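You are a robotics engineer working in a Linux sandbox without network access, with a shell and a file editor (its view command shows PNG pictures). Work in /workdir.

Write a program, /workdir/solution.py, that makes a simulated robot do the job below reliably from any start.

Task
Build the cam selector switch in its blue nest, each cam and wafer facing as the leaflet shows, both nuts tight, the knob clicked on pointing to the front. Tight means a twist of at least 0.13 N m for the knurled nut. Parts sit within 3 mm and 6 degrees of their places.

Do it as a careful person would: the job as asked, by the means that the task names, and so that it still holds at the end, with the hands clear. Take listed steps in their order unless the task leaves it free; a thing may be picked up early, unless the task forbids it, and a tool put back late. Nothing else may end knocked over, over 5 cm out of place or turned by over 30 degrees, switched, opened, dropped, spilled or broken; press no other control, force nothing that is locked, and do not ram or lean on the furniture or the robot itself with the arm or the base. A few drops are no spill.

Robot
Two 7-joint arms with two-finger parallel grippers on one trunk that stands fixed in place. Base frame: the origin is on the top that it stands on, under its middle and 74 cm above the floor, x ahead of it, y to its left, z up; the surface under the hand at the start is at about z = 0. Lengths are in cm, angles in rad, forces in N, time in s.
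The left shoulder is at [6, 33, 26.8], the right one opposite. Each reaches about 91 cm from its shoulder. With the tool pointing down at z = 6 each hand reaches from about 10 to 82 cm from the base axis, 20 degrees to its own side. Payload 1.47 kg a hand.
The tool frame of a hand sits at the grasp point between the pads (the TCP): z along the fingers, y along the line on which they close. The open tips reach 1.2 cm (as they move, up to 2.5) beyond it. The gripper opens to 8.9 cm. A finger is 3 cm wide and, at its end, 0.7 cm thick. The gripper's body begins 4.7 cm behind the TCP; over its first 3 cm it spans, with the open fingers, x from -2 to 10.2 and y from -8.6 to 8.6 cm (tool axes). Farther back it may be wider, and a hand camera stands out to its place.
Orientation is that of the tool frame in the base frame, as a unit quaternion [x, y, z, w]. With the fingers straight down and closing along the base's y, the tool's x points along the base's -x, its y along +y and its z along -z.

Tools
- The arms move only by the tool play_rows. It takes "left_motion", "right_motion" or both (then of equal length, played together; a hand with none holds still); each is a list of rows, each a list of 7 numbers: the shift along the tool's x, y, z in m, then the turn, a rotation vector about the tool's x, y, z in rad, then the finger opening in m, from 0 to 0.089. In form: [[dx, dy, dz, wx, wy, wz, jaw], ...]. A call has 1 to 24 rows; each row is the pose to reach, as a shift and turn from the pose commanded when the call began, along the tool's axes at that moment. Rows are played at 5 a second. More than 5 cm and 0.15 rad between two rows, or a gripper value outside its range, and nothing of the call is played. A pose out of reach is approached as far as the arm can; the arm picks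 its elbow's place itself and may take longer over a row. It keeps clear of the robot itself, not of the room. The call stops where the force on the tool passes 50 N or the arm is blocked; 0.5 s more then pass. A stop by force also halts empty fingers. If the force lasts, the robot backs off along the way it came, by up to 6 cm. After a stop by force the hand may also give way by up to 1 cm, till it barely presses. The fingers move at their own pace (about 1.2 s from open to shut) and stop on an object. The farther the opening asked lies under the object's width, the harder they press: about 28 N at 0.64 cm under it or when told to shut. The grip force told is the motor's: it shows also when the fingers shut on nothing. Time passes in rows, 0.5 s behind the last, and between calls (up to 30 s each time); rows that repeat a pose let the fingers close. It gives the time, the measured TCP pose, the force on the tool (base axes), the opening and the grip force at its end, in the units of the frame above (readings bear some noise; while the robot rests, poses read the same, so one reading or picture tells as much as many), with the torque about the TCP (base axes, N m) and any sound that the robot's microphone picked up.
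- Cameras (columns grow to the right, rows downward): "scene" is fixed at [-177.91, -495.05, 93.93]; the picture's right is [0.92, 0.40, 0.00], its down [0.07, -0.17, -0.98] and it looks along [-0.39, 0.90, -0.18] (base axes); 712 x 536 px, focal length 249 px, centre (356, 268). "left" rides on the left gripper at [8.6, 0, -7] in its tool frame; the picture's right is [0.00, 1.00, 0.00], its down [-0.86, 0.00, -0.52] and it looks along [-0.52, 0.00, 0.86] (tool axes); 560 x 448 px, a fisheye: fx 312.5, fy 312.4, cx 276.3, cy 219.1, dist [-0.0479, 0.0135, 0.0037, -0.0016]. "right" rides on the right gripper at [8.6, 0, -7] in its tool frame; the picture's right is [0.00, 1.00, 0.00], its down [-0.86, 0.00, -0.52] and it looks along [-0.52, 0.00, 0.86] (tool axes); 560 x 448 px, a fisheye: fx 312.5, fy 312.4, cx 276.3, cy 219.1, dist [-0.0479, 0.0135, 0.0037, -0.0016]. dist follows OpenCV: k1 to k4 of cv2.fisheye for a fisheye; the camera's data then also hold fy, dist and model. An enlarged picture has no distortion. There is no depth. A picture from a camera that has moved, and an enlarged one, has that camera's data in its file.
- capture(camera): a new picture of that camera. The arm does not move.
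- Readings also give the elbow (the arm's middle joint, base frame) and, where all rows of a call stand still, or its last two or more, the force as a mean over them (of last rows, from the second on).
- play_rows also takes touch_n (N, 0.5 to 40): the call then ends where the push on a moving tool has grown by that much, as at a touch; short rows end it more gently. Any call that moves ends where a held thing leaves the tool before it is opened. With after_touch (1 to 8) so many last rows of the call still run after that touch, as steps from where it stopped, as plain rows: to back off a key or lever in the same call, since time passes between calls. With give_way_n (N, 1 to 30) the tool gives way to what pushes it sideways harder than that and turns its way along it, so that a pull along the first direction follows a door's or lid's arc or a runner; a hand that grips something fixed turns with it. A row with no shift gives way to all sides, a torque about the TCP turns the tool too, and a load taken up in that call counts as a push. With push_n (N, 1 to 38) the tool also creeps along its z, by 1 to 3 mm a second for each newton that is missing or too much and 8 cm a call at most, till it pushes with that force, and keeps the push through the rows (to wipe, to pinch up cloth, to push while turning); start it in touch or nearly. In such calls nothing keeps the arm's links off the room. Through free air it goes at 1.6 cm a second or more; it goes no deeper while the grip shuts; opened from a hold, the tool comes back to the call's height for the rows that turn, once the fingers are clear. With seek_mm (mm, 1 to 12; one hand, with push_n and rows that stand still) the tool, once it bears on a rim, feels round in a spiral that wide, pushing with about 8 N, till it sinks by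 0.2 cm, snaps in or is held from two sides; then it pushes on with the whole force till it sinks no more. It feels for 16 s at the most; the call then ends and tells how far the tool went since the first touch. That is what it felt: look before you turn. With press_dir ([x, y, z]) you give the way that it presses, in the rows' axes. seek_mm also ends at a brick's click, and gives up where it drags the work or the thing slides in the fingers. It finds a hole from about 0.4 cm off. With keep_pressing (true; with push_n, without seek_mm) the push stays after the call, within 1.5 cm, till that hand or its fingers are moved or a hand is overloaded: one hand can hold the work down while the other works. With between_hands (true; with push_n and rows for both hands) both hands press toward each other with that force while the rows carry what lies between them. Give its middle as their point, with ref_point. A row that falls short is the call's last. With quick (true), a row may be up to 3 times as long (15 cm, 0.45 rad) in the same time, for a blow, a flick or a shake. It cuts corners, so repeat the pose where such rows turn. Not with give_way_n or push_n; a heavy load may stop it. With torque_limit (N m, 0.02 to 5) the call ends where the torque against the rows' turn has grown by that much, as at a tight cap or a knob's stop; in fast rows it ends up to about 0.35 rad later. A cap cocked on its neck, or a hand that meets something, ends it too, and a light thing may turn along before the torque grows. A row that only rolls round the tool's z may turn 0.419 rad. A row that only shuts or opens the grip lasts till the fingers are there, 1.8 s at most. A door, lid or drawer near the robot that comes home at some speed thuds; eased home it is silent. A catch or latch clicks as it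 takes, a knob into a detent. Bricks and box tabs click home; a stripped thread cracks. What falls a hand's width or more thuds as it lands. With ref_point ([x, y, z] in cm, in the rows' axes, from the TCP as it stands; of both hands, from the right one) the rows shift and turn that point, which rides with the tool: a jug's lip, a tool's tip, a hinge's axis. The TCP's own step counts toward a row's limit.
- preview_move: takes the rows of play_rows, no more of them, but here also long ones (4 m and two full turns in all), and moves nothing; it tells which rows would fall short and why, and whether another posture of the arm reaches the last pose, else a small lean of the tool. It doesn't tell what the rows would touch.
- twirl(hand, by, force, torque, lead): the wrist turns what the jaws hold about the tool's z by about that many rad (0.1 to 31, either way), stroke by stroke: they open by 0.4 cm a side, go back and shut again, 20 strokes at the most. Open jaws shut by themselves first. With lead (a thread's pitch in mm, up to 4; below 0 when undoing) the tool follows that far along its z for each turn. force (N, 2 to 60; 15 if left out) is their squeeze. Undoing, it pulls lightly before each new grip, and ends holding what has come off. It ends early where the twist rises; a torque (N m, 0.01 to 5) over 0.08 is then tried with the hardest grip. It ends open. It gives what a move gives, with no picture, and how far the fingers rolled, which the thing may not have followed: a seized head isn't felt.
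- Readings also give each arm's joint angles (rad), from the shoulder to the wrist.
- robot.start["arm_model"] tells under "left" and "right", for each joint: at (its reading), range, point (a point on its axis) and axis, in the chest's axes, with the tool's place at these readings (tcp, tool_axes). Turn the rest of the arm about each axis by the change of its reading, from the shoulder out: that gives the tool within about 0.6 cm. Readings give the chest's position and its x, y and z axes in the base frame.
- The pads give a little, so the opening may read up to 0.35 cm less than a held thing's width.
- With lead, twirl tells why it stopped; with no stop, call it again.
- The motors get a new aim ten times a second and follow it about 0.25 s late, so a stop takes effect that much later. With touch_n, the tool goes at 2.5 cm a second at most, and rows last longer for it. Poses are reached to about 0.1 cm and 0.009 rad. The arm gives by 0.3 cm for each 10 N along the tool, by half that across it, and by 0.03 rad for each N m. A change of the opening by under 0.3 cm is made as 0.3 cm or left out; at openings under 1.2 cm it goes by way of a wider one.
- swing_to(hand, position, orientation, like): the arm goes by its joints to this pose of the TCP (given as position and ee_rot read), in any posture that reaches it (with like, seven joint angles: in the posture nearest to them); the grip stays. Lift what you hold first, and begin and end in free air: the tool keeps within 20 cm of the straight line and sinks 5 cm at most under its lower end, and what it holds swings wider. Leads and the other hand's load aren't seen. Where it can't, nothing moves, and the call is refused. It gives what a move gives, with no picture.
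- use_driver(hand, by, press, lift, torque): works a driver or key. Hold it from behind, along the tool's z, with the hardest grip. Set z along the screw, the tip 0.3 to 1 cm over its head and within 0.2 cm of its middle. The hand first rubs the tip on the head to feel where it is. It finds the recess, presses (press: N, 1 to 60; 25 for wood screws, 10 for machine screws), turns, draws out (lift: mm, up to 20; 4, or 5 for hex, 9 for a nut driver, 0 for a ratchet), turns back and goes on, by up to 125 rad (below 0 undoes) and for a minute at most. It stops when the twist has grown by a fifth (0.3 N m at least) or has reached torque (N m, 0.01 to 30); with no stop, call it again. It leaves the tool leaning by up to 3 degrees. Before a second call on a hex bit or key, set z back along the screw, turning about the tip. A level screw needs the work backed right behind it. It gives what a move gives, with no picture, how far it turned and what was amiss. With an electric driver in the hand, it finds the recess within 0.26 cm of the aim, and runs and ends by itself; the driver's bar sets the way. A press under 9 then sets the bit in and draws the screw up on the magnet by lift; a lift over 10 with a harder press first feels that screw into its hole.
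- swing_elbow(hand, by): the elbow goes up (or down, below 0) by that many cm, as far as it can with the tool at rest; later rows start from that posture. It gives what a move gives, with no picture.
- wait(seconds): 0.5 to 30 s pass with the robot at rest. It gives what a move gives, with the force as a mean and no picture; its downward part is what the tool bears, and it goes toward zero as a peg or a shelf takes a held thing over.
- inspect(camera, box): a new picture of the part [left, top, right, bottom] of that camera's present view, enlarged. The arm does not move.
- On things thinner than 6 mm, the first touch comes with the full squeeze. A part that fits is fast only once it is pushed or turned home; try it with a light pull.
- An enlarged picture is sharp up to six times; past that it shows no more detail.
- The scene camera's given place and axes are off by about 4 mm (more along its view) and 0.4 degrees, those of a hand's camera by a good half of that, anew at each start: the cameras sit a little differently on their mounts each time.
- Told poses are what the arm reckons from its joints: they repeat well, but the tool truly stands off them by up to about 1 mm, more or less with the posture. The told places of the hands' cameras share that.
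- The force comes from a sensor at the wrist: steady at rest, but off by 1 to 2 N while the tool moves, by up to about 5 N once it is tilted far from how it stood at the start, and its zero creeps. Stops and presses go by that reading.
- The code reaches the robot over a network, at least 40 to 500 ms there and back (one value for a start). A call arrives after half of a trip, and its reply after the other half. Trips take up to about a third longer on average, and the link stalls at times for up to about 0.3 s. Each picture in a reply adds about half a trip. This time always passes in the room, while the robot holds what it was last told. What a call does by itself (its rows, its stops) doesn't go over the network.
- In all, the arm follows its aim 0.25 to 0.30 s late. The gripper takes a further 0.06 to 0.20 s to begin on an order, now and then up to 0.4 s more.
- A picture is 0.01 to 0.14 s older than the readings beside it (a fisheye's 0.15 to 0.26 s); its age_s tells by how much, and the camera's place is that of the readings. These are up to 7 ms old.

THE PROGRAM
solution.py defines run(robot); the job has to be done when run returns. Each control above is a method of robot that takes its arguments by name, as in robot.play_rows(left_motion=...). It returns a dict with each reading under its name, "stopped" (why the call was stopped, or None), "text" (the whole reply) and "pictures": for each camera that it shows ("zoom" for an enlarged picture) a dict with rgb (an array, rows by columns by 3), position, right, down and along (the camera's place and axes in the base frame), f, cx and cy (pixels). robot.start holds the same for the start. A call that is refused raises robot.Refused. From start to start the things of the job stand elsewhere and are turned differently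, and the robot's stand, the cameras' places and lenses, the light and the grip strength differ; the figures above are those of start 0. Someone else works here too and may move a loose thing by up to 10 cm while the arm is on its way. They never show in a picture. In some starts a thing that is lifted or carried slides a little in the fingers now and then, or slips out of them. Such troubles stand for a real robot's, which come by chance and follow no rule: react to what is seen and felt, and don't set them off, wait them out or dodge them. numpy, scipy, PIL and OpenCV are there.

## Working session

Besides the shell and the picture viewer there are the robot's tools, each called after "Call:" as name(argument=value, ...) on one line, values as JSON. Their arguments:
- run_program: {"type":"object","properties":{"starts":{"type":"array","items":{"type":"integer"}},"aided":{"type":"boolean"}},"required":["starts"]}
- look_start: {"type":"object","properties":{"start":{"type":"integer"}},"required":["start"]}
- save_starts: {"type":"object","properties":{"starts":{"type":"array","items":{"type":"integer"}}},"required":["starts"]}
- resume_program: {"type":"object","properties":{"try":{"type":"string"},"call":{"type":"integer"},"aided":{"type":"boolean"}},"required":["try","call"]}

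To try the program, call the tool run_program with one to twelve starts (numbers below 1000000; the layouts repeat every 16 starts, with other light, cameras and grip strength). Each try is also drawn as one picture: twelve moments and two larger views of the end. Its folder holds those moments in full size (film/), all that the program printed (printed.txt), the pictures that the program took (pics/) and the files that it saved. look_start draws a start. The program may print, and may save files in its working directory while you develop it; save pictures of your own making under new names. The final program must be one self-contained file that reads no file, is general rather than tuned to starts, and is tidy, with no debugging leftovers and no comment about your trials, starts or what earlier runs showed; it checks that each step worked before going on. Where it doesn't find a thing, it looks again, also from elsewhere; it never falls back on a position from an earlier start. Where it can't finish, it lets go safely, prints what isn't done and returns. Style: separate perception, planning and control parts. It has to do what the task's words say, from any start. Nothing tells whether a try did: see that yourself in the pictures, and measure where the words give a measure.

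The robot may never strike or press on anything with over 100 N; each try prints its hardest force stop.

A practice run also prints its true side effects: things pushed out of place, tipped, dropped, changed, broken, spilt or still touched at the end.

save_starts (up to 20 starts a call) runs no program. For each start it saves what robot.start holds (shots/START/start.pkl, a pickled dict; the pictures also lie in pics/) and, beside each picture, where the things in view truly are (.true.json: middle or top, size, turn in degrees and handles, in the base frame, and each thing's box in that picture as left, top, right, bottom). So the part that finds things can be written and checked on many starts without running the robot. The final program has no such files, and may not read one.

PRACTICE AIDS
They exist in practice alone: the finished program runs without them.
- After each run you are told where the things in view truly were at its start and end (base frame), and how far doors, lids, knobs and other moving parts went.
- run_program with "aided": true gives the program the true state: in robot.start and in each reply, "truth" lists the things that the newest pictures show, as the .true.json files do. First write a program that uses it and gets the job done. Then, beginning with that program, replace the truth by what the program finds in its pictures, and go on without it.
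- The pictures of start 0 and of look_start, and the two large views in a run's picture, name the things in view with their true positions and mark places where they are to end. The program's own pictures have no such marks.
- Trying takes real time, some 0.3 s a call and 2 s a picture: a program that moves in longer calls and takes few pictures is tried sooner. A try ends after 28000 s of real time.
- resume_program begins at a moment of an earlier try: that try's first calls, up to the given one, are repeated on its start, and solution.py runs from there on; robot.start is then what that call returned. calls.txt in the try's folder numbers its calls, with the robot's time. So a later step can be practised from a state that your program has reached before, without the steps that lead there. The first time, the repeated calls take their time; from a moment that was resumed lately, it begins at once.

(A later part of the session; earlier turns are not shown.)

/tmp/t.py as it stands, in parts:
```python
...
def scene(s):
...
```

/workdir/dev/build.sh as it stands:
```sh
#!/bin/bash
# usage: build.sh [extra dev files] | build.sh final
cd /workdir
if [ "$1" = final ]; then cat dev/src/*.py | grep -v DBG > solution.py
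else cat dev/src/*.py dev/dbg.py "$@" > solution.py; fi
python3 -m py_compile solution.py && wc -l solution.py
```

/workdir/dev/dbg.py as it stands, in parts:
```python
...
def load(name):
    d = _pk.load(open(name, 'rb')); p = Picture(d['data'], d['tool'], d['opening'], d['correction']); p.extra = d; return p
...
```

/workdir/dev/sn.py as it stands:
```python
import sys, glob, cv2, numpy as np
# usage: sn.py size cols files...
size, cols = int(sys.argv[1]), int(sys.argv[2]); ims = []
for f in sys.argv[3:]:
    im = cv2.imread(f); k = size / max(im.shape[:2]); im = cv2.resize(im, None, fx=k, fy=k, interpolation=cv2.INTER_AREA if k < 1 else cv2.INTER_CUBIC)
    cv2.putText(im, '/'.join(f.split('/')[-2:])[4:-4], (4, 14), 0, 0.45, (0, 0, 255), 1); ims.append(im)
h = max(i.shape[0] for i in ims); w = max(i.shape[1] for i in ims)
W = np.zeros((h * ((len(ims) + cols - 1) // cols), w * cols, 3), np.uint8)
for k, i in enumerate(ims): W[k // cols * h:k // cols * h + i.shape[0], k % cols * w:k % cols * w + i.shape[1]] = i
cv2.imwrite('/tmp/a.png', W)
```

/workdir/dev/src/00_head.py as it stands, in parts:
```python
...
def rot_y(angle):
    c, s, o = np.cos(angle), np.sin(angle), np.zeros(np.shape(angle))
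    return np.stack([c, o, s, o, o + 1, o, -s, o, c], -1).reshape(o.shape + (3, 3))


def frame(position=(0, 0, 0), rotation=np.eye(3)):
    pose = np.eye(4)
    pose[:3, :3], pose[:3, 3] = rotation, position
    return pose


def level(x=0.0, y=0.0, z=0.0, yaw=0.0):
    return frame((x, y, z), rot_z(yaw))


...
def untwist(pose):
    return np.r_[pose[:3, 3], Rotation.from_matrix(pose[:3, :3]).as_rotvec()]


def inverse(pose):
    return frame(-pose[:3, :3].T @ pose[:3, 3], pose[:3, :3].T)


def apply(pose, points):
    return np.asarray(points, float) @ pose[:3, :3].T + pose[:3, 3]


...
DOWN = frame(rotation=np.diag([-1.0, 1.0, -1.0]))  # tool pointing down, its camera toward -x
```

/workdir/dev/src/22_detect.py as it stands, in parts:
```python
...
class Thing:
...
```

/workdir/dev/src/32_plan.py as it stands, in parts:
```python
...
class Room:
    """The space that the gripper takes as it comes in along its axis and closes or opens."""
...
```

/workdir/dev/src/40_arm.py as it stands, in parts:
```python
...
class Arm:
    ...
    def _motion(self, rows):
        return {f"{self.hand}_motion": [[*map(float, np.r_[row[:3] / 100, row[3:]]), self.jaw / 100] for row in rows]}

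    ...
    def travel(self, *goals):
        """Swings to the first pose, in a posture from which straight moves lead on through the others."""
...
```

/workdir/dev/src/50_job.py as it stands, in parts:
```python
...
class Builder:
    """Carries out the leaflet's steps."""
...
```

```bash
cd /workdir; grep -h -B6 -A3 "left 0.[7-9]\|left [1-9]" runs/021_start33/log.txt runs/021_start40/log.txt | cut -c1-200 | head -70
```

```text
     r t 517.2 [30.490 -9.710 14.110 | yaw -90.00 tilt 0.16 -0.32] miss [-0.005 -0.04   0.005] F [-0.2  0.3  0.4] Mz 0.0 gap 1.99 
  held share 0.96 change [ 0.018  0.027  0.016 -0.003  0.012  0.   ] dev [0.006 0.035 0.038 0.009 0.011 0.   ]
  anchor [30.517 -13.055 1.272 | yaw -90.03 tilt -0.14 -0.04] share 0.98 dev [0.006 0.031 0.034 0.003 0.003 0.002]
     snap s041_over
     r t 518.7 [30.520 -9.850 13.100 | yaw -90.16 tilt 0.32 -0.81] miss [-0.075 -0.005  0.009] F [-0.1  0.7  0. ] Mz 0.0 gap 1.99 
     r t 521.4 [30.550 -9.760 12.420 | yaw -90.16 tilt 0.32 -0.81] miss [ 0.021  0.021 -0.41 ] F [-0.1  0.8  0.1] Mz -0.01 gap 1.99 stopped in row 10 (right hand): the force on the tool changed by as 
  lift 0.0 left 0.85 side [ 0.008 -0.021]
     r t 522.8 [30.540 -9.800 14.160 | yaw -90.16 tilt 0.16 -0.81] miss [-0.039 -0.01  -0.05 ] F [ 0.1  0.6 -0.1] Mz 0.0 gap 1.99 
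     r t 524.0 [30.540 -9.790 14.150 | yaw -89.51 tilt 0.17 -0.81] miss [-0.015  0.012 -0.04 ] F [0.1 0.4 0.1] Mz 0.0 gap 1.99 
  held share 0.98 change [-0.011  0.003 -0.017 -0.002  0.001 -0.   ] dev [0.006 0.035 0.038 0.009 0.011 0.   ]
--
     l t 182.2 [25.530 -17.990 13.920 | yaw 90.16 tilt -0.00 0.16] miss [-0.02  -0.052  0.008] F [ 0.   0.  -1.6] Mz 0.01 gap 0.61 
  held share 0.97 change [-0.095 -0.027 -0.033 -0.002  0.009 -0.002] dev [0.006 0.015 0.02  0.002 0.001 0.002]
  anchor [25.515 -18.007 -0.011 | yaw -89.95 tilt 0.01 0.03] share 0.87 dev [0.012 0.009 0.025 0.003 0.004 0.001]
     snap s003_over
     l t 184.0 [25.500 -18.000 12.960 | yaw 90.08 tilt -0.24 0.57] miss [-0.026  0.023 -0.009] F [ 0.1  0.1 -1.5] Mz 0.01 gap 0.61 
     l t 187.2 [25.530 -17.980 12.220 | yaw 90.08 tilt -0.24 0.57] miss [-0.043 -0.007 -0.37 ] F [ 0.   0.  -1.6] Mz 0.01 gap 0.61 stopped in row 12 (left hand): the force on the tool changed by as mu
  lift 0.0 left 0.97 side [-0.044  0.036]
     l t 188.9 [25.550 -18.040 13.940 | yaw 90.08 tilt -0.24 0.57] miss [ 0.06  -0.02   0.011] F [-0.1  0.2 -1.9] Mz 0.0 gap 0.61 
     l t 190.2 [25.540 -18.020 13.890 | yaw 90.08 tilt -0.24 0.57] miss [-0.008 -0.017  0.061] F [ 0.   0.  -1.6] Mz 0.0 gap 0.61 
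  held share 0.96 change [ 0.013  0.011  0.03   0.001  0.003 -0.001] dev [0.007 0.014 0.019 0.002 0.001 0.002]
--
     l t 749.9 [25.970 -13.900 14.190 | yaw -120.00 tilt 0.47 -0.13] miss [-0.013  0.    -0.057] F [ 0.  -0.3  0.2] Mz 0.02 gap 1.96 
  held share 0.95 change [ 0.03  -0.017  0.008  0.002  0.006 -0.   ] dev [0.02  0.034 0.044 0.009 0.011 0.   ]
  anchor [25.561 -17.981 1.256 | yaw -89.97 tilt 0.04 -0.06] share 0.98 dev [0.066 0.051 0.072 0.005 0.005 0.018]
     snap s039_over
     l t 751.5 [25.960 -13.960 13.130 | yaw -120.00 tilt 0.07 -0.36] miss [-0.039 -0.029  0.01 ] F [-0.1 -0.1  0. ] Mz 0.02 gap 1.96 
     l t 754.3 [25.970 -13.930 12.570 | yaw -120.00 tilt 0.07 -0.36] miss [-0.007 -0.036 -0.53 ] F [ 0.1 -0.1  0.5] Mz 0.02 gap 1.96 stopped in row 10 (left hand): the force on the tool changed by as 
  lift 0.0 left 0.97 side [0.015 0.034]
     l t 755.9 [26.030 -13.910 14.210 | yaw -120.00 tilt -0.08 -0.31] miss [ 0.048  0.042 -0.069] F [ 0.  -0.5 -0.1] Mz 0.01 gap 1.96 
     l t 757.2 [26.030 -13.890 14.170 | yaw -120.00 tilt 0.07 -0.36] miss [ 0.056 -0.002 -0.03 ] F [ 0.1 -0.4  0. ] Mz 0.01 gap 1.96 
  held share 0.97 change [-0.004 -0.006  0.005  0.001  0.002 -0.   ] dev [0.02  0.034 0.044 0.009 0.011 0.   ]
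```

```bash
cd /workdir; cat > dev/exp5.py <<'EOF'


def run(robot):
    import re
    B = Builder(robot)
    left, right = B.arms
    B.scene.fixed.append(Thing("leaflet", "leaflet", level(48, 0, 0, -np.pi / 2)))
    out = []
    def probe(arm, centre, bearing, lean, yaw, jaw, z=None):
        # lean: away from the pillar; yaw: camera direction relative to outward
        outw = level(*centre, 0, bearing)
        R = outw @ frame(rotation=rot_y(lean)) @ level(yaw=np.pi + yaw) @ DOWN
        R[:3, 3] = 0
        zz = z if z is not None else 0.2 - apply(R, Room(jaw, jaw).corners[:16])[:, 2].min()
        rs = np.r_[20, np.linspace(15, 6.2, 23)]
        goals = [frame(apply(outw, (r, 0, zz)), R[:3, :3]) for r in rs]
        arm.jaw = jaw
        rows = [untwist(inverse(arm.aim) @ g) for g in goals]
        text = robot.preview_move(**arm._motion(rows))["text"]
        m = re.search(r"row (\d+): ([^;]*);", text)
        first = int(m.group(1)) if m else None
        out.append(dict(hand=arm.hand, centre=centre, bearing=bearing, lean=lean, yaw=yaw, jaw=jaw, goals=goals, text=text, joints=arm.joints))
        print(arm.hand, centre, 'b %.1f lean %.1f yaw %.1f jaw %.1f z %.1f' % (bearing, lean, yaw, jaw, zz), '->', ('%.1f' % rs[first - 1] if first else None), m.group(2)[-22:] if m else text[:60])
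    for arm, centre, bearing in ((right, (6, -33), -0.3), (left, (6, -33), 0.6), (right, (6, -33), 0.9)):
        outw = level(*centre, 0, bearing)
        for yaw in (0, 1.5708, -1.5708):
            ok = arm.travel(frame(apply(outw, (24, 0, 20))) @ level(yaw=bearing + np.pi + yaw) @ DOWN)
            print('travel', ok, arm.joints)
            for lean in (0.0, 0.3, 0.5, 0.7, 1.0):
                for jaw in (0.0, 4.0, 8.9):
                    probe(arm, centre, bearing, lean, yaw, jaw)
    print(out[3]['text'])
    _pk.dump(out, open('probes.pkl', 'wb'))
EOF
dev/build.sh dev/exp5.py
```

```text
1882 solution.py
```

Call:
run_program(starts=[0])

```text
start 0: the program ran to its end; ended at 69 s after 153 calls; force stops 0; side effects: none; picture: runs/022_start0/film.png
truly, at the start (base frame, cm): oven thermostat middle [14.8, -2.4, 5.1], turned -31.0 degrees; red switch cam middle [31.9, -17.7, 0.5], turned 26.0 degrees; contact wafer middle [15.1, 20.1, 0.5], turned -85.0 degrees; yellow switch cam middle [35.0, -32.6, 0.5], turned -46.0 degrees; contact wafer middle [41.6, 20.5, 0.5], turned -60.0 degrees; blue switch cam middle [19.3, -32.1, 0.5], turned -85.0 degrees; contact wafer middle [25.4, 42.2, 0.5], turned -139.0 degrees; green switch cam middle [30.4, -26.4, 0.5], turned -168.0 degrees; contact wafer middle [44.8, 40.4, 0.5], turned -109.0 degrees; selector front plate middle [29.9, 13.3, 0.7], turned 180.0 degrees; knurled nut middle [21.5, -13.0, 0.6], turned -128.0 degrees; knurled nut middle [44.2, -19.5, 0.6], turned -96.0 degrees; selector knob middle [25.1, -43.4, 1.0], turned 48.0 degrees; selector switch leaflet middle [60.2, -8.8, 13.3], turned -90.0 degrees
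truly, at the end (base frame, cm): oven thermostat middle [14.8, -2.4, 5.1], turned -31.0 degrees; red switch cam middle [31.9, -17.7, 0.5], turned 26.0 degrees; contact wafer middle [15.1, 20.1, 0.5], turned -85.0 degrees; yellow switch cam middle [35.0, -32.6, 0.5], turned -46.0 degrees; contact wafer middle [41.6, 20.5, 0.5], turned -60.0 degrees; blue switch cam middle [19.3, -32.1, 0.5], turned -85.0 degrees; contact wafer middle [25.4, 42.2, 0.5], turned -139.0 degrees; green switch cam middle [30.4, -26.4, 0.5], turned -168.0 degrees; contact wafer middle [44.8, 40.4, 0.5], turned -109.0 degrees; selector front plate middle [29.9, 13.3, 0.7], turned 180.0 degrees; knurled nut middle [21.5, -13.0, 0.6], turned -128.0 degrees; knurled nut middle [44.2, -19.5, 0.6], turned -96.0 degrees; selector knob middle [25.1, -43.4, 1.0], turned 48.0 degrees; selector switch leaflet middle [60.2, -8.8, 13.3], turned -90.0 degrees
 0.9 lean 0.3 yaw 1.6 jaw 0.0 z 2.7 -> 13.0  meet the robot's body
right (6, -33) b 0.9 lean 0.3 yaw 1.6 jaw 4.0 z 3.3 -> 13.0  meet the robot's body
right (6, -33) b 0.9 lean 0.3 yaw 1.6 jaw 8.9 z 2.9 -> 13.0  meet the robot's body
right (6, -33) b 0.9 lean 0.5 yaw 1.6 jaw 0.0 z 2.7 -> 12.6  meet the robot's body
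right (6, -33) b 0.9 lean 0.5 yaw 1.6 jaw 4.0 z 3.6 -> 12.6  meet the robot's body
right (6, -33) b 0.9 lean 0.5 yaw 1.6 jaw 8.9 z 3.7 -> 12.6  meet the robot's body
right (6, -33) b 0.9 lean 0.7 yaw 1.6 jaw 0.0 z 2.5 -> 12.2  meet the robot's body
right (6, -33) b 0.9 lean 0.7 yaw 1.6 jaw 4.0 z 3.8 -> 12.2  meet the robot's body
right (6, -33) b 0.9 lean 0.7 yaw 1.6 jaw 8.9 z 4.4 -> 12.2  meet the robot's body
right (6, -33) b 0.9 lean 1.0 yaw 1.6 jaw 0.0 z 2.1 -> 11.0  meet the robot's body
right (6, -33) b 0.9 lean 1.0 yaw 1.6 jaw 4.0 z 3.8 -> 11.0  meet the robot's body
right (6, -33) b 0.9 lean 1.0 yaw 1.6 jaw 8.9 z 5.2 -> 11.0  meet the robot's body
travel True [ 0.824 -0.84   0.066  2.793  0.054  1.187  1.52 ]
right (6, -33) b 0.9 lean 0.0 yaw -1.6 jaw 0.0 z 2.6 -> 15.0 (1 is at the shoulder)
right (6, -33) b 0.9 lean 0.0 yaw -1.6 jaw 4.0 z 2.6 -> 15.0 (1 is at the shoulder)
right (6, -33) b 0.9 lean 0.0 yaw -1.6 jaw 8.9 z 1.4 -> 15.0 (1 is at the shoulder)
right (6, -33) b 0.9 lean 0.3 yaw -1.6 jaw 0.0 z 2.7 -> 13.0  meet the robot's body
right (6, -33) b 0.9 lean 0.3 yaw -1.6 jaw 4.0 z 3.3 -> 13.0  meet the robot's body
right (6, -33) b 0.9 lean 0.3 yaw -1.6 jaw 8.9 z 2.9 -> 13.0  meet the robot's body
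right (6, -33) b 0.9 lean 0.5 yaw -1.6 jaw 0.0 z 2.7 -> 12.6  meet the robot's body
right (6, -33) b 0.9 lean 0.5 yaw -1.6 jaw 4.0 z 3.6 -> 12.6  meet the robot's body
right (6, -33) b 0.9 lean 0.5 yaw -1.6 jaw 8.9 z 3.7 -> 12.6  meet the robot's body
right (6, -33) b 0.9 lean 0.7 yaw -1.6 jaw 0.0 z 2.5 -> 12.2  meet the robot's body
right (6, -33) b 0.9 lean 0.7 yaw -1.6 jaw 4.0 z 3.8 -> 12.2  meet the robot's body
right (6, -33) b 0.9 lean 0.7 yaw -1.6 jaw 8.9 z 4.4 -> 12.2  meet the robot's body
right (6, -33) b 0.9 lean 1.0 yaw -1.6 jaw 0.0 z 2.1 -> 11.0  meet the robot's body
right (6, -33) b 0.9 lean 1.0 yaw -1.6 jaw 4.0 z 3.8 -> 11.0  meet the robot's body
right (6, -33) b 0.9 lean 1.0 yaw -1.6 jaw 8.9 z 5.2 -> 11.0  meet the robot's body
right hand would fall short: row 15, 16, 17, 18, 19, 20, 21, 22, 23, 24 (row 15: the arm would meet the robot's body; short by 0.5 cm and 0.0 rad; no clear posture reaches the last pose from here)
```

```bash
cd /workdir; grep -v "jaw 0.0\|jaw 8.9" runs/022_start0/printed.txt | cut -c1-110 | head -64
```

```text
travel True [-0.288 -0.836 -0.005  2.791 -0.01   1.187  0.014]
right (6, -33) b -0.3 lean 0.0 yaw 0.0 jaw 4.0 z 2.6 -> 15.0 (1 is at the shoulder)
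right (6, -33) b -0.3 lean 0.3 yaw 0.0 jaw 4.0 z 2.9 -> 9.8  meet the robot's body
right (6, -33) b -0.3 lean 0.5 yaw 0.0 jaw 4.0 z 3.0 -> 8.2  meet the robot's body
right (6, -33) b -0.3 lean 0.7 yaw 0.0 jaw 4.0 z 3.0 -> 8.2  meet the robot's body
right (6, -33) b -0.3 lean 1.0 yaw 0.0 jaw 4.0 z 2.8 -> 8.2  meet the robot's body
travel True [-0.288 -0.838 -0.009  2.793 -0.009  1.185 -1.562]
right (6, -33) b -0.3 lean 0.0 yaw 1.6 jaw 4.0 z 2.6 -> 15.0 (1 is at the shoulder)
right (6, -33) b -0.3 lean 0.3 yaw 1.6 jaw 4.0 z 3.3 -> 13.8  meet the robot's body
right (6, -33) b -0.3 lean 0.5 yaw 1.6 jaw 4.0 z 3.6 -> 13.4  meet the robot's body
right (6, -33) b -0.3 lean 0.7 yaw 1.6 jaw 4.0 z 3.8 -> 12.6  meet the robot's body
right (6, -33) b -0.3 lean 1.0 yaw 1.6 jaw 4.0 z 3.8 -> 11.8  meet the robot's body
travel True [-0.342 -0.838  0.038  2.793  0.03   1.187  1.543]
right (6, -33) b -0.3 lean 0.0 yaw -1.6 jaw 4.0 z 2.6 -> 15.0 (1 is at the shoulder)
right (6, -33) b -0.3 lean 0.3 yaw -1.6 jaw 4.0 z 3.3 -> 13.8  meet the robot's body
right (6, -33) b -0.3 lean 0.5 yaw -1.6 jaw 4.0 z 3.6 -> 13.4  meet the robot's body
right (6, -33) b -0.3 lean 0.7 yaw -1.6 jaw 4.0 z 3.8 -> 12.6  meet the robot's body
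right (6, -33) b -0.3 lean 1.0 yaw -1.6 jaw 4.0 z 3.8 -> 11.8  meet the robot's body
travel True [ 1.049  0.33   0.187  1.703 -0.068  1.114  1.859]
left (6, -33) b 0.6 lean 0.0 yaw 0.0 jaw 4.0 z 2.6 -> 15.0 uld meet the other arm
left (6, -33) b 0.6 lean 0.3 yaw 0.0 jaw 4.0 z 2.9 -> 9.4 uld meet the other arm
left (6, -33) b 0.6 lean 0.5 yaw 0.0 jaw 4.0 z 3.0 -> 8.2  meet the robot's body
left (6, -33) b 0.6 lean 0.7 yaw 0.0 jaw 4.0 z 3.0 -> 8.2  meet the robot's body
left (6, -33) b 0.6 lean 1.0 yaw 0.0 jaw 4.0 z 2.8 -> 8.6  meet the robot's body
travel True [ 0.602  0.415  0.723  1.693 -0.298  1.147 -2.705]
left (6, -33) b 0.6 lean 0.0 yaw 1.6 jaw 4.0 z 2.6 -> 15.0 uld meet the other arm
left (6, -33) b 0.6 lean 0.3 yaw 1.6 jaw 4.0 z 3.3 -> 13.4  meet the robot's body
left (6, -33) b 0.6 lean 0.5 yaw 1.6 jaw 4.0 z 3.6 -> 13.0  meet the robot's body
left (6, -33) b 0.6 lean 0.7 yaw 1.6 jaw 4.0 z 3.8 -> 12.2  meet the robot's body
left (6, -33) b 0.6 lean 1.0 yaw 1.6 jaw 4.0 z 3.8 -> 11.4  meet the robot's body
travel True [ 0.995  0.337  0.251  1.7   -0.094  1.121  0.304]
left (6, -33) b 0.6 lean 0.0 yaw -1.6 jaw 4.0 z 2.6 -> 15.0 uld meet the other arm
left (6, -33) b 0.6 lean 0.3 yaw -1.6 jaw 4.0 z 3.3 -> 13.4  meet the robot's body
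left (6, -33) b 0.6 lean 0.5 yaw -1.6 jaw 4.0 z 3.6 -> 13.0  meet the robot's body
left (6, -33) b 0.6 lean 0.7 yaw -1.6 jaw 4.0 z 3.8 -> 12.2  meet the robot's body
left (6, -33) b 0.6 lean 1.0 yaw -1.6 jaw 4.0 z 3.8 -> 11.4  meet the robot's body
travel True [ 0.881 -0.845  0.017  2.796  0.012  1.185 -0.009]
right (6, -33) b 0.9 lean 0.0 yaw 0.0 jaw 4.0 z 2.6 -> 15.0 (1 is at the shoulder)
right (6, -33) b 0.9 lean 0.3 yaw 0.0 jaw 4.0 z 2.9 -> 9.4  meet the robot's body
right (6, -33) b 0.9 lean 0.5 yaw 0.0 jaw 4.0 z 3.0 -> 8.2  meet the robot's body
right (6, -33) b 0.9 lean 0.7 yaw 0.0 jaw 4.0 z 3.0 -> 8.2  meet the robot's body
right (6, -33) b 0.9 lean 1.0 yaw 0.0 jaw 4.0 z 2.8 -> 8.2  meet the robot's body
travel True [ 0.859 -0.838  0.035  2.793  0.03   1.187 -1.597]
right (6, -33) b 0.9 lean 0.0 yaw 1.6 jaw 4.0 z 2.6 -> 15.0 (1 is at the shoulder)
right (6, -33) b 0.9 lean 0.3 yaw 1.6 jaw 4.0 z 3.3 -> 13.0  meet the robot's body
right (6, -33) b 0.9 lean 0.5 yaw 1.6 jaw 4.0 z 3.6 -> 12.6  meet the robot's body
right (6, -33) b 0.9 lean 0.7 yaw 1.6 jaw 4.0 z 3.8 -> 12.2  meet the robot's body
right (6, -33) b 0.9 lean 1.0 yaw 1.6 jaw 4.0 z 3.8 -> 11.0  meet the robot's body
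travel True [ 0.824 -0.84   0.066  2.793  0.054  1.187  1.52 ]
right (6, -33) b 0.9 lean 0.0 yaw -1.6 jaw 4.0 z 2.6 -> 15.0 (1 is at the shoulder)
right (6, -33) b 0.9 lean 0.3 yaw -1.6 jaw 4.0 z 3.3 -> 13.0  meet the robot's body
right (6, -33) b 0.9 lean 0.5 yaw -1.6 jaw 4.0 z 3.6 -> 12.6  meet the robot's body
right (6, -33) b 0.9 lean 0.7 yaw -1.6 jaw 4.0 z 3.8 -> 12.2  meet the robot's body
right (6, -33) b 0.9 lean 1.0 yaw -1.6 jaw 4.0 z 3.8 -> 11.0  meet the robot's body
right hand would fall short: row 15, 16, 17, 18, 19, 20, 21, 22, 23, 24 (row 15: the arm would meet the robot'
```

```bash
cd /workdir; grep -n "31[23]\.[0-9]" runs/021_start35/calls.txt | cut -c1-600 | head; ls runs/021_start35 | grep -v "^s0\|survey"; python3 - <<'EOF'
import pickle
d=pickle.load(open('/workdir/runs/022_start0/probes.pkl','rb'))
for k in (0,1,4,7,46,49): print(d[k]['hand'], d[k]['lean'], d[k]['yaw'], d[k]['text'])
EOF
```

```text
191:191 312.6 s play_rows
192:192 313.7 s play_rows
calls.txt
film
film.png
log.txt
pics
printed.txt
solution.py
right 0.0 0 right hand would fall short: row 2, 3, 4, 5, 6, 7, 8, 9, 10, 11, 12, 13, 14, 15, 16, 17, 18, 19, 20, 21, 22, 23, 24 (row 2: joint 4 at its end (1 is at the shoulder); short by 3.0 cm and 0.0 rad; no clear posture reaches the last pose from here)
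right 0.0 0 right hand would fall short: row 2, 3, 4, 5, 6, 7, 8, 9, 10, 11, 12, 13, 14, 15, 16, 17, 18, 19, 20, 21, 22, 23, 24 (row 2: joint 4 at its end (1 is at the shoulder); short by 3.0 cm and 0.0 rad; no clear posture reaches the last pose from here)
right 0.3 0 right hand would fall short: row 15, 16, 17, 18, 19, 20, 21, 22, 23, 24 (row 15: the arm would meet the robot's body; short by 0.5 cm and 0.0 rad; no clear posture reaches the last pose from here)
right 0.5 0 right hand would fall short: row 19, 20, 21, 22, 23, 24 (row 19: the arm would meet the robot's body; short by 0.5 cm and 0.0 rad; no clear posture reaches the last pose from here)
left 0.0 0 left hand would fall short: row 2, 3, 4, 5, 6, 7, 8, 9, 10, 11, 12, 13, 14, 15, 16, 17, 18, 19, 20, 21, 22, 23, 24 (row 2: the arm would meet the other arm; short by 1.4 cm and 0.0 rad; no clear posture reaches the last pose from here)
left 0.3 0 left hand would fall short: row 16, 17, 18, 19, 20, 21, 22, 23, 24 (row 16: the arm would meet the other arm; short by 0.4 cm and 0.0 rad; no clear posture reaches the last pose from here)
```

```bash
cd /workdir; cat > dev/exp5b.py <<'EOF'


def run(robot):
    st = robot.start
    print(st['right_position'], st['right_joint angles'])
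    rows = [[0, 0, 0.003 * (k + 1), 0, 0, 0, 0.039] for k in range(8)]
    print(robot.preview_move(right_motion=rows)['text'])
    print(robot.preview_move(right_motion=rows[-1:])['text'])
    r = robot.play_rows(right_motion=rows, touch_n=5)
    print(r['text'])
    print(robot.preview_move(right_motion=rows)['text'])
    r = robot.play_rows(right_motion=rows[:6])
    print(r['text'])
EOF
dev/build.sh dev/exp5b.py
```

```text
1862 solution.py
```

Call:
resume_program(try="021_start35", call=191)

```text
start 35: the program ran to its end; ended at 315 s after 5 calls; force stops 0; side effects: none; picture: runs/023_start35/film.png
truly, at the start (base frame, cm): oven thermostat middle [18.5, -6.3, 5.1], turned 55.0 degrees; red switch cam middle [14.4, -28.1, 0.5], turned -38.0 degrees; contact wafer middle [19.1, 6.0, 0.5], turned 117.0 degrees; yellow switch cam middle [40.5, -43.1, 0.5], turned -36.0 degrees; contact wafer middle [30.8, 10.0, 0.5], turned -102.0 degrees; blue switch cam middle [14.8, -35.6, 0.5], turned 83.0 degrees; contact wafer middle [13.7, 18.3, 0.5], turned 51.0 degrees; green switch cam middle [22.3, -39.0, 0.5], turned 104.0 degrees; contact wafer middle [53.4, 22.7, 0.5], turned -120.0 degrees; selector front plate middle [36.4, -2.7, 1.3], turned 83.0 degrees; knurled nut middle [21.7, -24.2, 0.6], turned -91.0 degrees; knurled nut middle [29.6, -32.0, 0.6], turned -127.0 degrees; selector knob middle [41.4, -49.9, 1.0], turned 76.0 degrees; selector switch leaflet middle [59.2, -23.2, 13.3], turned -84.0 degrees
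truly, at the end (base frame, cm): oven thermostat middle [30.8, -13.0, 6.3], turned -90.0 degrees; red switch cam middle [30.2, -13.0, 4.6], turned 179.0 degrees; contact wafer middle [30.1, -12.9, 4.6], turned -90.0 degrees; yellow switch cam middle [30.6, -12.6, 5.7], turned 90.0 degrees; contact wafer middle [30.1, -12.9, 5.7], turned -90.0 degrees; blue switch cam middle [14.8, -35.6, 0.5], turned 83.0 degrees; contact wafer middle [13.7, 18.3, 0.5], turned 51.0 degrees; green switch cam middle [22.3, -39.0, 0.5], turned 104.0 degrees; contact wafer middle [53.4, 22.7, 0.5], turned -120.0 degrees; selector front plate middle [36.4, -2.7, 1.3], turned 83.0 degrees; knurled nut middle [21.7, -24.2, 0.6], turned -91.0 degrees; knurled nut middle [29.6, -32.0, 0.6], turned -127.0 degrees; selector knob middle [41.4, -49.9, 1.0], turned 76.0 degrees; selector switch leaflet middle [59.2, -23.2, 13.3], turned -84.0 degrees
[16.86, -35.86, 5.16] [0.848, -0.696, -1.222, 2.925, -0.63, 1.3, 0.489]
right hand would fall short: row 2, 3, 4, 5, 6, 7, 8 (row 2: the arm would meet the robot's body; short by 0.4 cm and 0.0 rad; no clear posture reaches the last pose from here)
right hand would fall short: row 1 (row 1: the arm would meet the robot's body; short by 2.3 cm and 0.0 rad; no clear posture reaches the last pose from here)
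clock: 314.0
left_position: [15.85, 89.71, 25.84]
left_ee_rot: [0.764, 0.645, 0.001, -0.001]
left_force: [0.1, 0.2, -0.5]
left_moment: [-0.03, 0.01, 0.0]
left_finger_gap: 8.87
left_grasp_force: 0.1
left_joint angles: [-1.335, 0.346, -0.079, 1.508, 0.028, 1.286, -0.016]
left_elbow: [9.1, 47.48, 52.6]
right_position: [16.79, -35.86, 4.98]
right_ee_rot: [0.953, -0.06, -0.295, -0.017]
right_force: [-0.5, 0.2, 0.1]
right_moment: [-0.02, -0.03, 0.01]
right_finger_gap: 3.93
right_grasp_force: 0.0
right_joint angles: [0.848, -0.691, -1.227, 2.929, -0.635, 1.292, 0.489]
right_elbow: [-1.71, -49.27, 50.49]
right hand out of reach, approached as far as the arm can: row 2 (row 2: the arm would meet the robot's body; short by 0.4 cm and 0.0 rad)
right joints allow a turn about the tool's z of: [0.349, 0.0]
chest position: [-0.01, 0.01, 26.79]
chest axes: [[1.0, 0.0, 0.0], [0.0, 1.0, 0.0], [0.0, 0.0, 1.0]]
right hand would fall short: row 1, 2, 3, 4, 5, 6, 7, 8 (row 1: the arm would meet the robot's body; short by 0.3 cm and 0.0 rad; no clear posture reaches the last pose from here)
clock: 315.1
left_position: [15.85, 89.71, 25.84]
left_ee_rot: [0.764, 0.645, 0.001, -0.001]
left_force: [0.1, 0.2, -0.4]
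left_moment: [-0.02, 0.02, 0.0]
left_finger_gap: 8.87
left_grasp_force: 0.0
left_joint angles: [-1.335, 0.346, -0.079, 1.508, 0.028, 1.286, -0.016]
left_elbow: [9.1, 47.48, 52.6]
right_position: [16.79, -35.86, 4.98]
right_ee_rot: [0.953, -0.06, -0.295, -0.017]
right_force: [-0.6, 0.3, 0.2]
right_moment: [-0.03, -0.05, 0.01]
right_finger_gap: 3.93
right_grasp_force: 0.1
right_joint angles: [0.848, -0.691, -1.227, 2.929, -0.635, 1.292, 0.489]
right_elbow: [-1.71, -49.27, 50.49]
right hand out of reach, approached as far as the arm can: row 1 (row 1: the arm would meet the robot's body; short by 0.3 cm and 0.0 rad)
right joints allow a turn about the tool's z of: [0.349, 0.0]
chest position: [-0.01, 0.01, 26.79]
chest axes: [[1.0, 0.0, 0.0], [0.0, 1.0, 0.0], [0.0, 0.0, 1.0]]
```

```bash
cd /workdir; ls shots; python3 - <<'EOF'
import pickle,glob,numpy as np
for s in range(16):
    d=pickle.load(open(f'/workdir/shots/{s}/start.pkl','rb'))
    print(s, d['chest position'], d['arm_model']['right']['point'][0], d['arm_model']['left']['point'][0], np.round(d['chest axes'][0],3))
print(d['arm_model']['right'])
EOF
```

```text
0
1
10
11
12
13
14
15
2
3
4
5
6
7
8
9
0 [0.01, 0.01, 26.79] [6.0, -33.0, 0.0] [6.0, 33.0, 0.0] [ 1. -0.  0.]
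1 [-0.01, -0.0, 26.79] [6.0, -33.0, 0.0] [6.0, 33.0, 0.0] [ 1. -0.  0.]
2 [-0.0, 0.01, 26.81] [6.0, -33.0, 0.0] [6.0, 33.0, 0.0] [ 1. -0.  0.]
3 [0.01, -0.0, 26.81] [6.0, -33.0, 0.0] [6.0, 33.0, 0.0] [ 1. -0.  0.]
4 [-0.02, 0.02, 26.79] [6.0, -33.0, 0.0] [6.0, 33.0, 0.0] [1. 0. 0.]
5 [-0.01, -0.0, 26.81] [6.0, -33.0, 0.0] [6.0, 33.0, 0.0] [1. 0. 0.]
6 [0.0, 0.01, 26.81] [6.0, -33.0, 0.0] [6.0, 33.0, 0.0] [1. 0. 0.]
7 [0.01, 0.01, 26.79] [6.0, -33.0, 0.0] [6.0, 33.0, 0.0] [ 1. -0.  0.]
8 [-0.0, 0.0, 26.8] [6.0, -33.0, 0.0] [6.0, 33.0, 0.0] [ 1. -0.  0.]
9 [-0.02, -0.01, 26.8] [6.0, -33.0, 0.0] [6.0, 33.0, 0.0] [ 1. -0.  0.]
10 [-0.02, -0.0, 26.8] [6.0, -33.0, 0.0] [6.0, 33.0, 0.0] [ 1. -0.  0.]
11 [-0.0, -0.0, 26.81] [6.0, -33.0, 0.0] [6.0, 33.0, 0.0] [1. 0. 0.]
12 [0.01, 0.01, 26.8] [6.0, -33.0, 0.0] [6.0, 33.0, 0.0] [1. 0. 0.]
13 [-0.0, 0.01, 26.79] [6.0, -33.0, 0.0] [6.0, 33.0, 0.0] [ 1. -0.  0.]
14 [-0.02, -0.0, 26.81] [6.0, -33.0, 0.0] [6.0, 33.0, 0.0] [ 1. -0.  0.]
15 [-0.0, -0.01, 26.8] [6.0, -33.0, 0.0] [6.0, 33.0, 0.0] [ 1. -0.  0.]
{'at': [1.34094, -0.63094, -1.19695, 2.1375, -0.60476, 1.3165, -2.74837], 'range': [[-3.05433, 3.05433], [-2.02458, 2.05949], [-3.05433, 3.05433], [-0.05236, 3.15905], [-3.05433, 3.05433], [-1.65806, 3.10669], [-3.05433, 3.05433]], 'point': [[6.0, -33.0, 0.0], [6.0, -33.0, 0.0], [2.06, -49.83, 23.66], [7.17, -49.43, 24.79], [40.95, -40.15, 22.35], [40.95, -40.15, 22.35], [47.97, -37.24, 12.65]], 'axis': [[0.0, 0.0, 1.0], [-0.9737, 0.2279, 0.0], [-0.1344, -0.5743, 0.8075], [-0.1843, 0.8152, 0.5491], [0.8936, 0.3716, -0.2517], [-0.3843, 0.9232, -0.0015], [0.0005, -0.0014, -1.0]], 'slides': [False, False, False, False, False, False, False], 'tcp': [47.98, -37.26, -2.33], 'tool_axes': [[-1.0, -0.0013, -0.0004], [-0.0013, 1.0, -0.0014], [0.0005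, -0.0014, -1.0]]}
```

```bash
cd /workdir; python3 dev/sn.py 780 2 runs/021_start35/s018_pick.jpg runs/021_start35/s019_around.jpg runs/021_start35/s020_around.jpg runs/021_start35/s021_around.jpg
```

```text
(no output)
```

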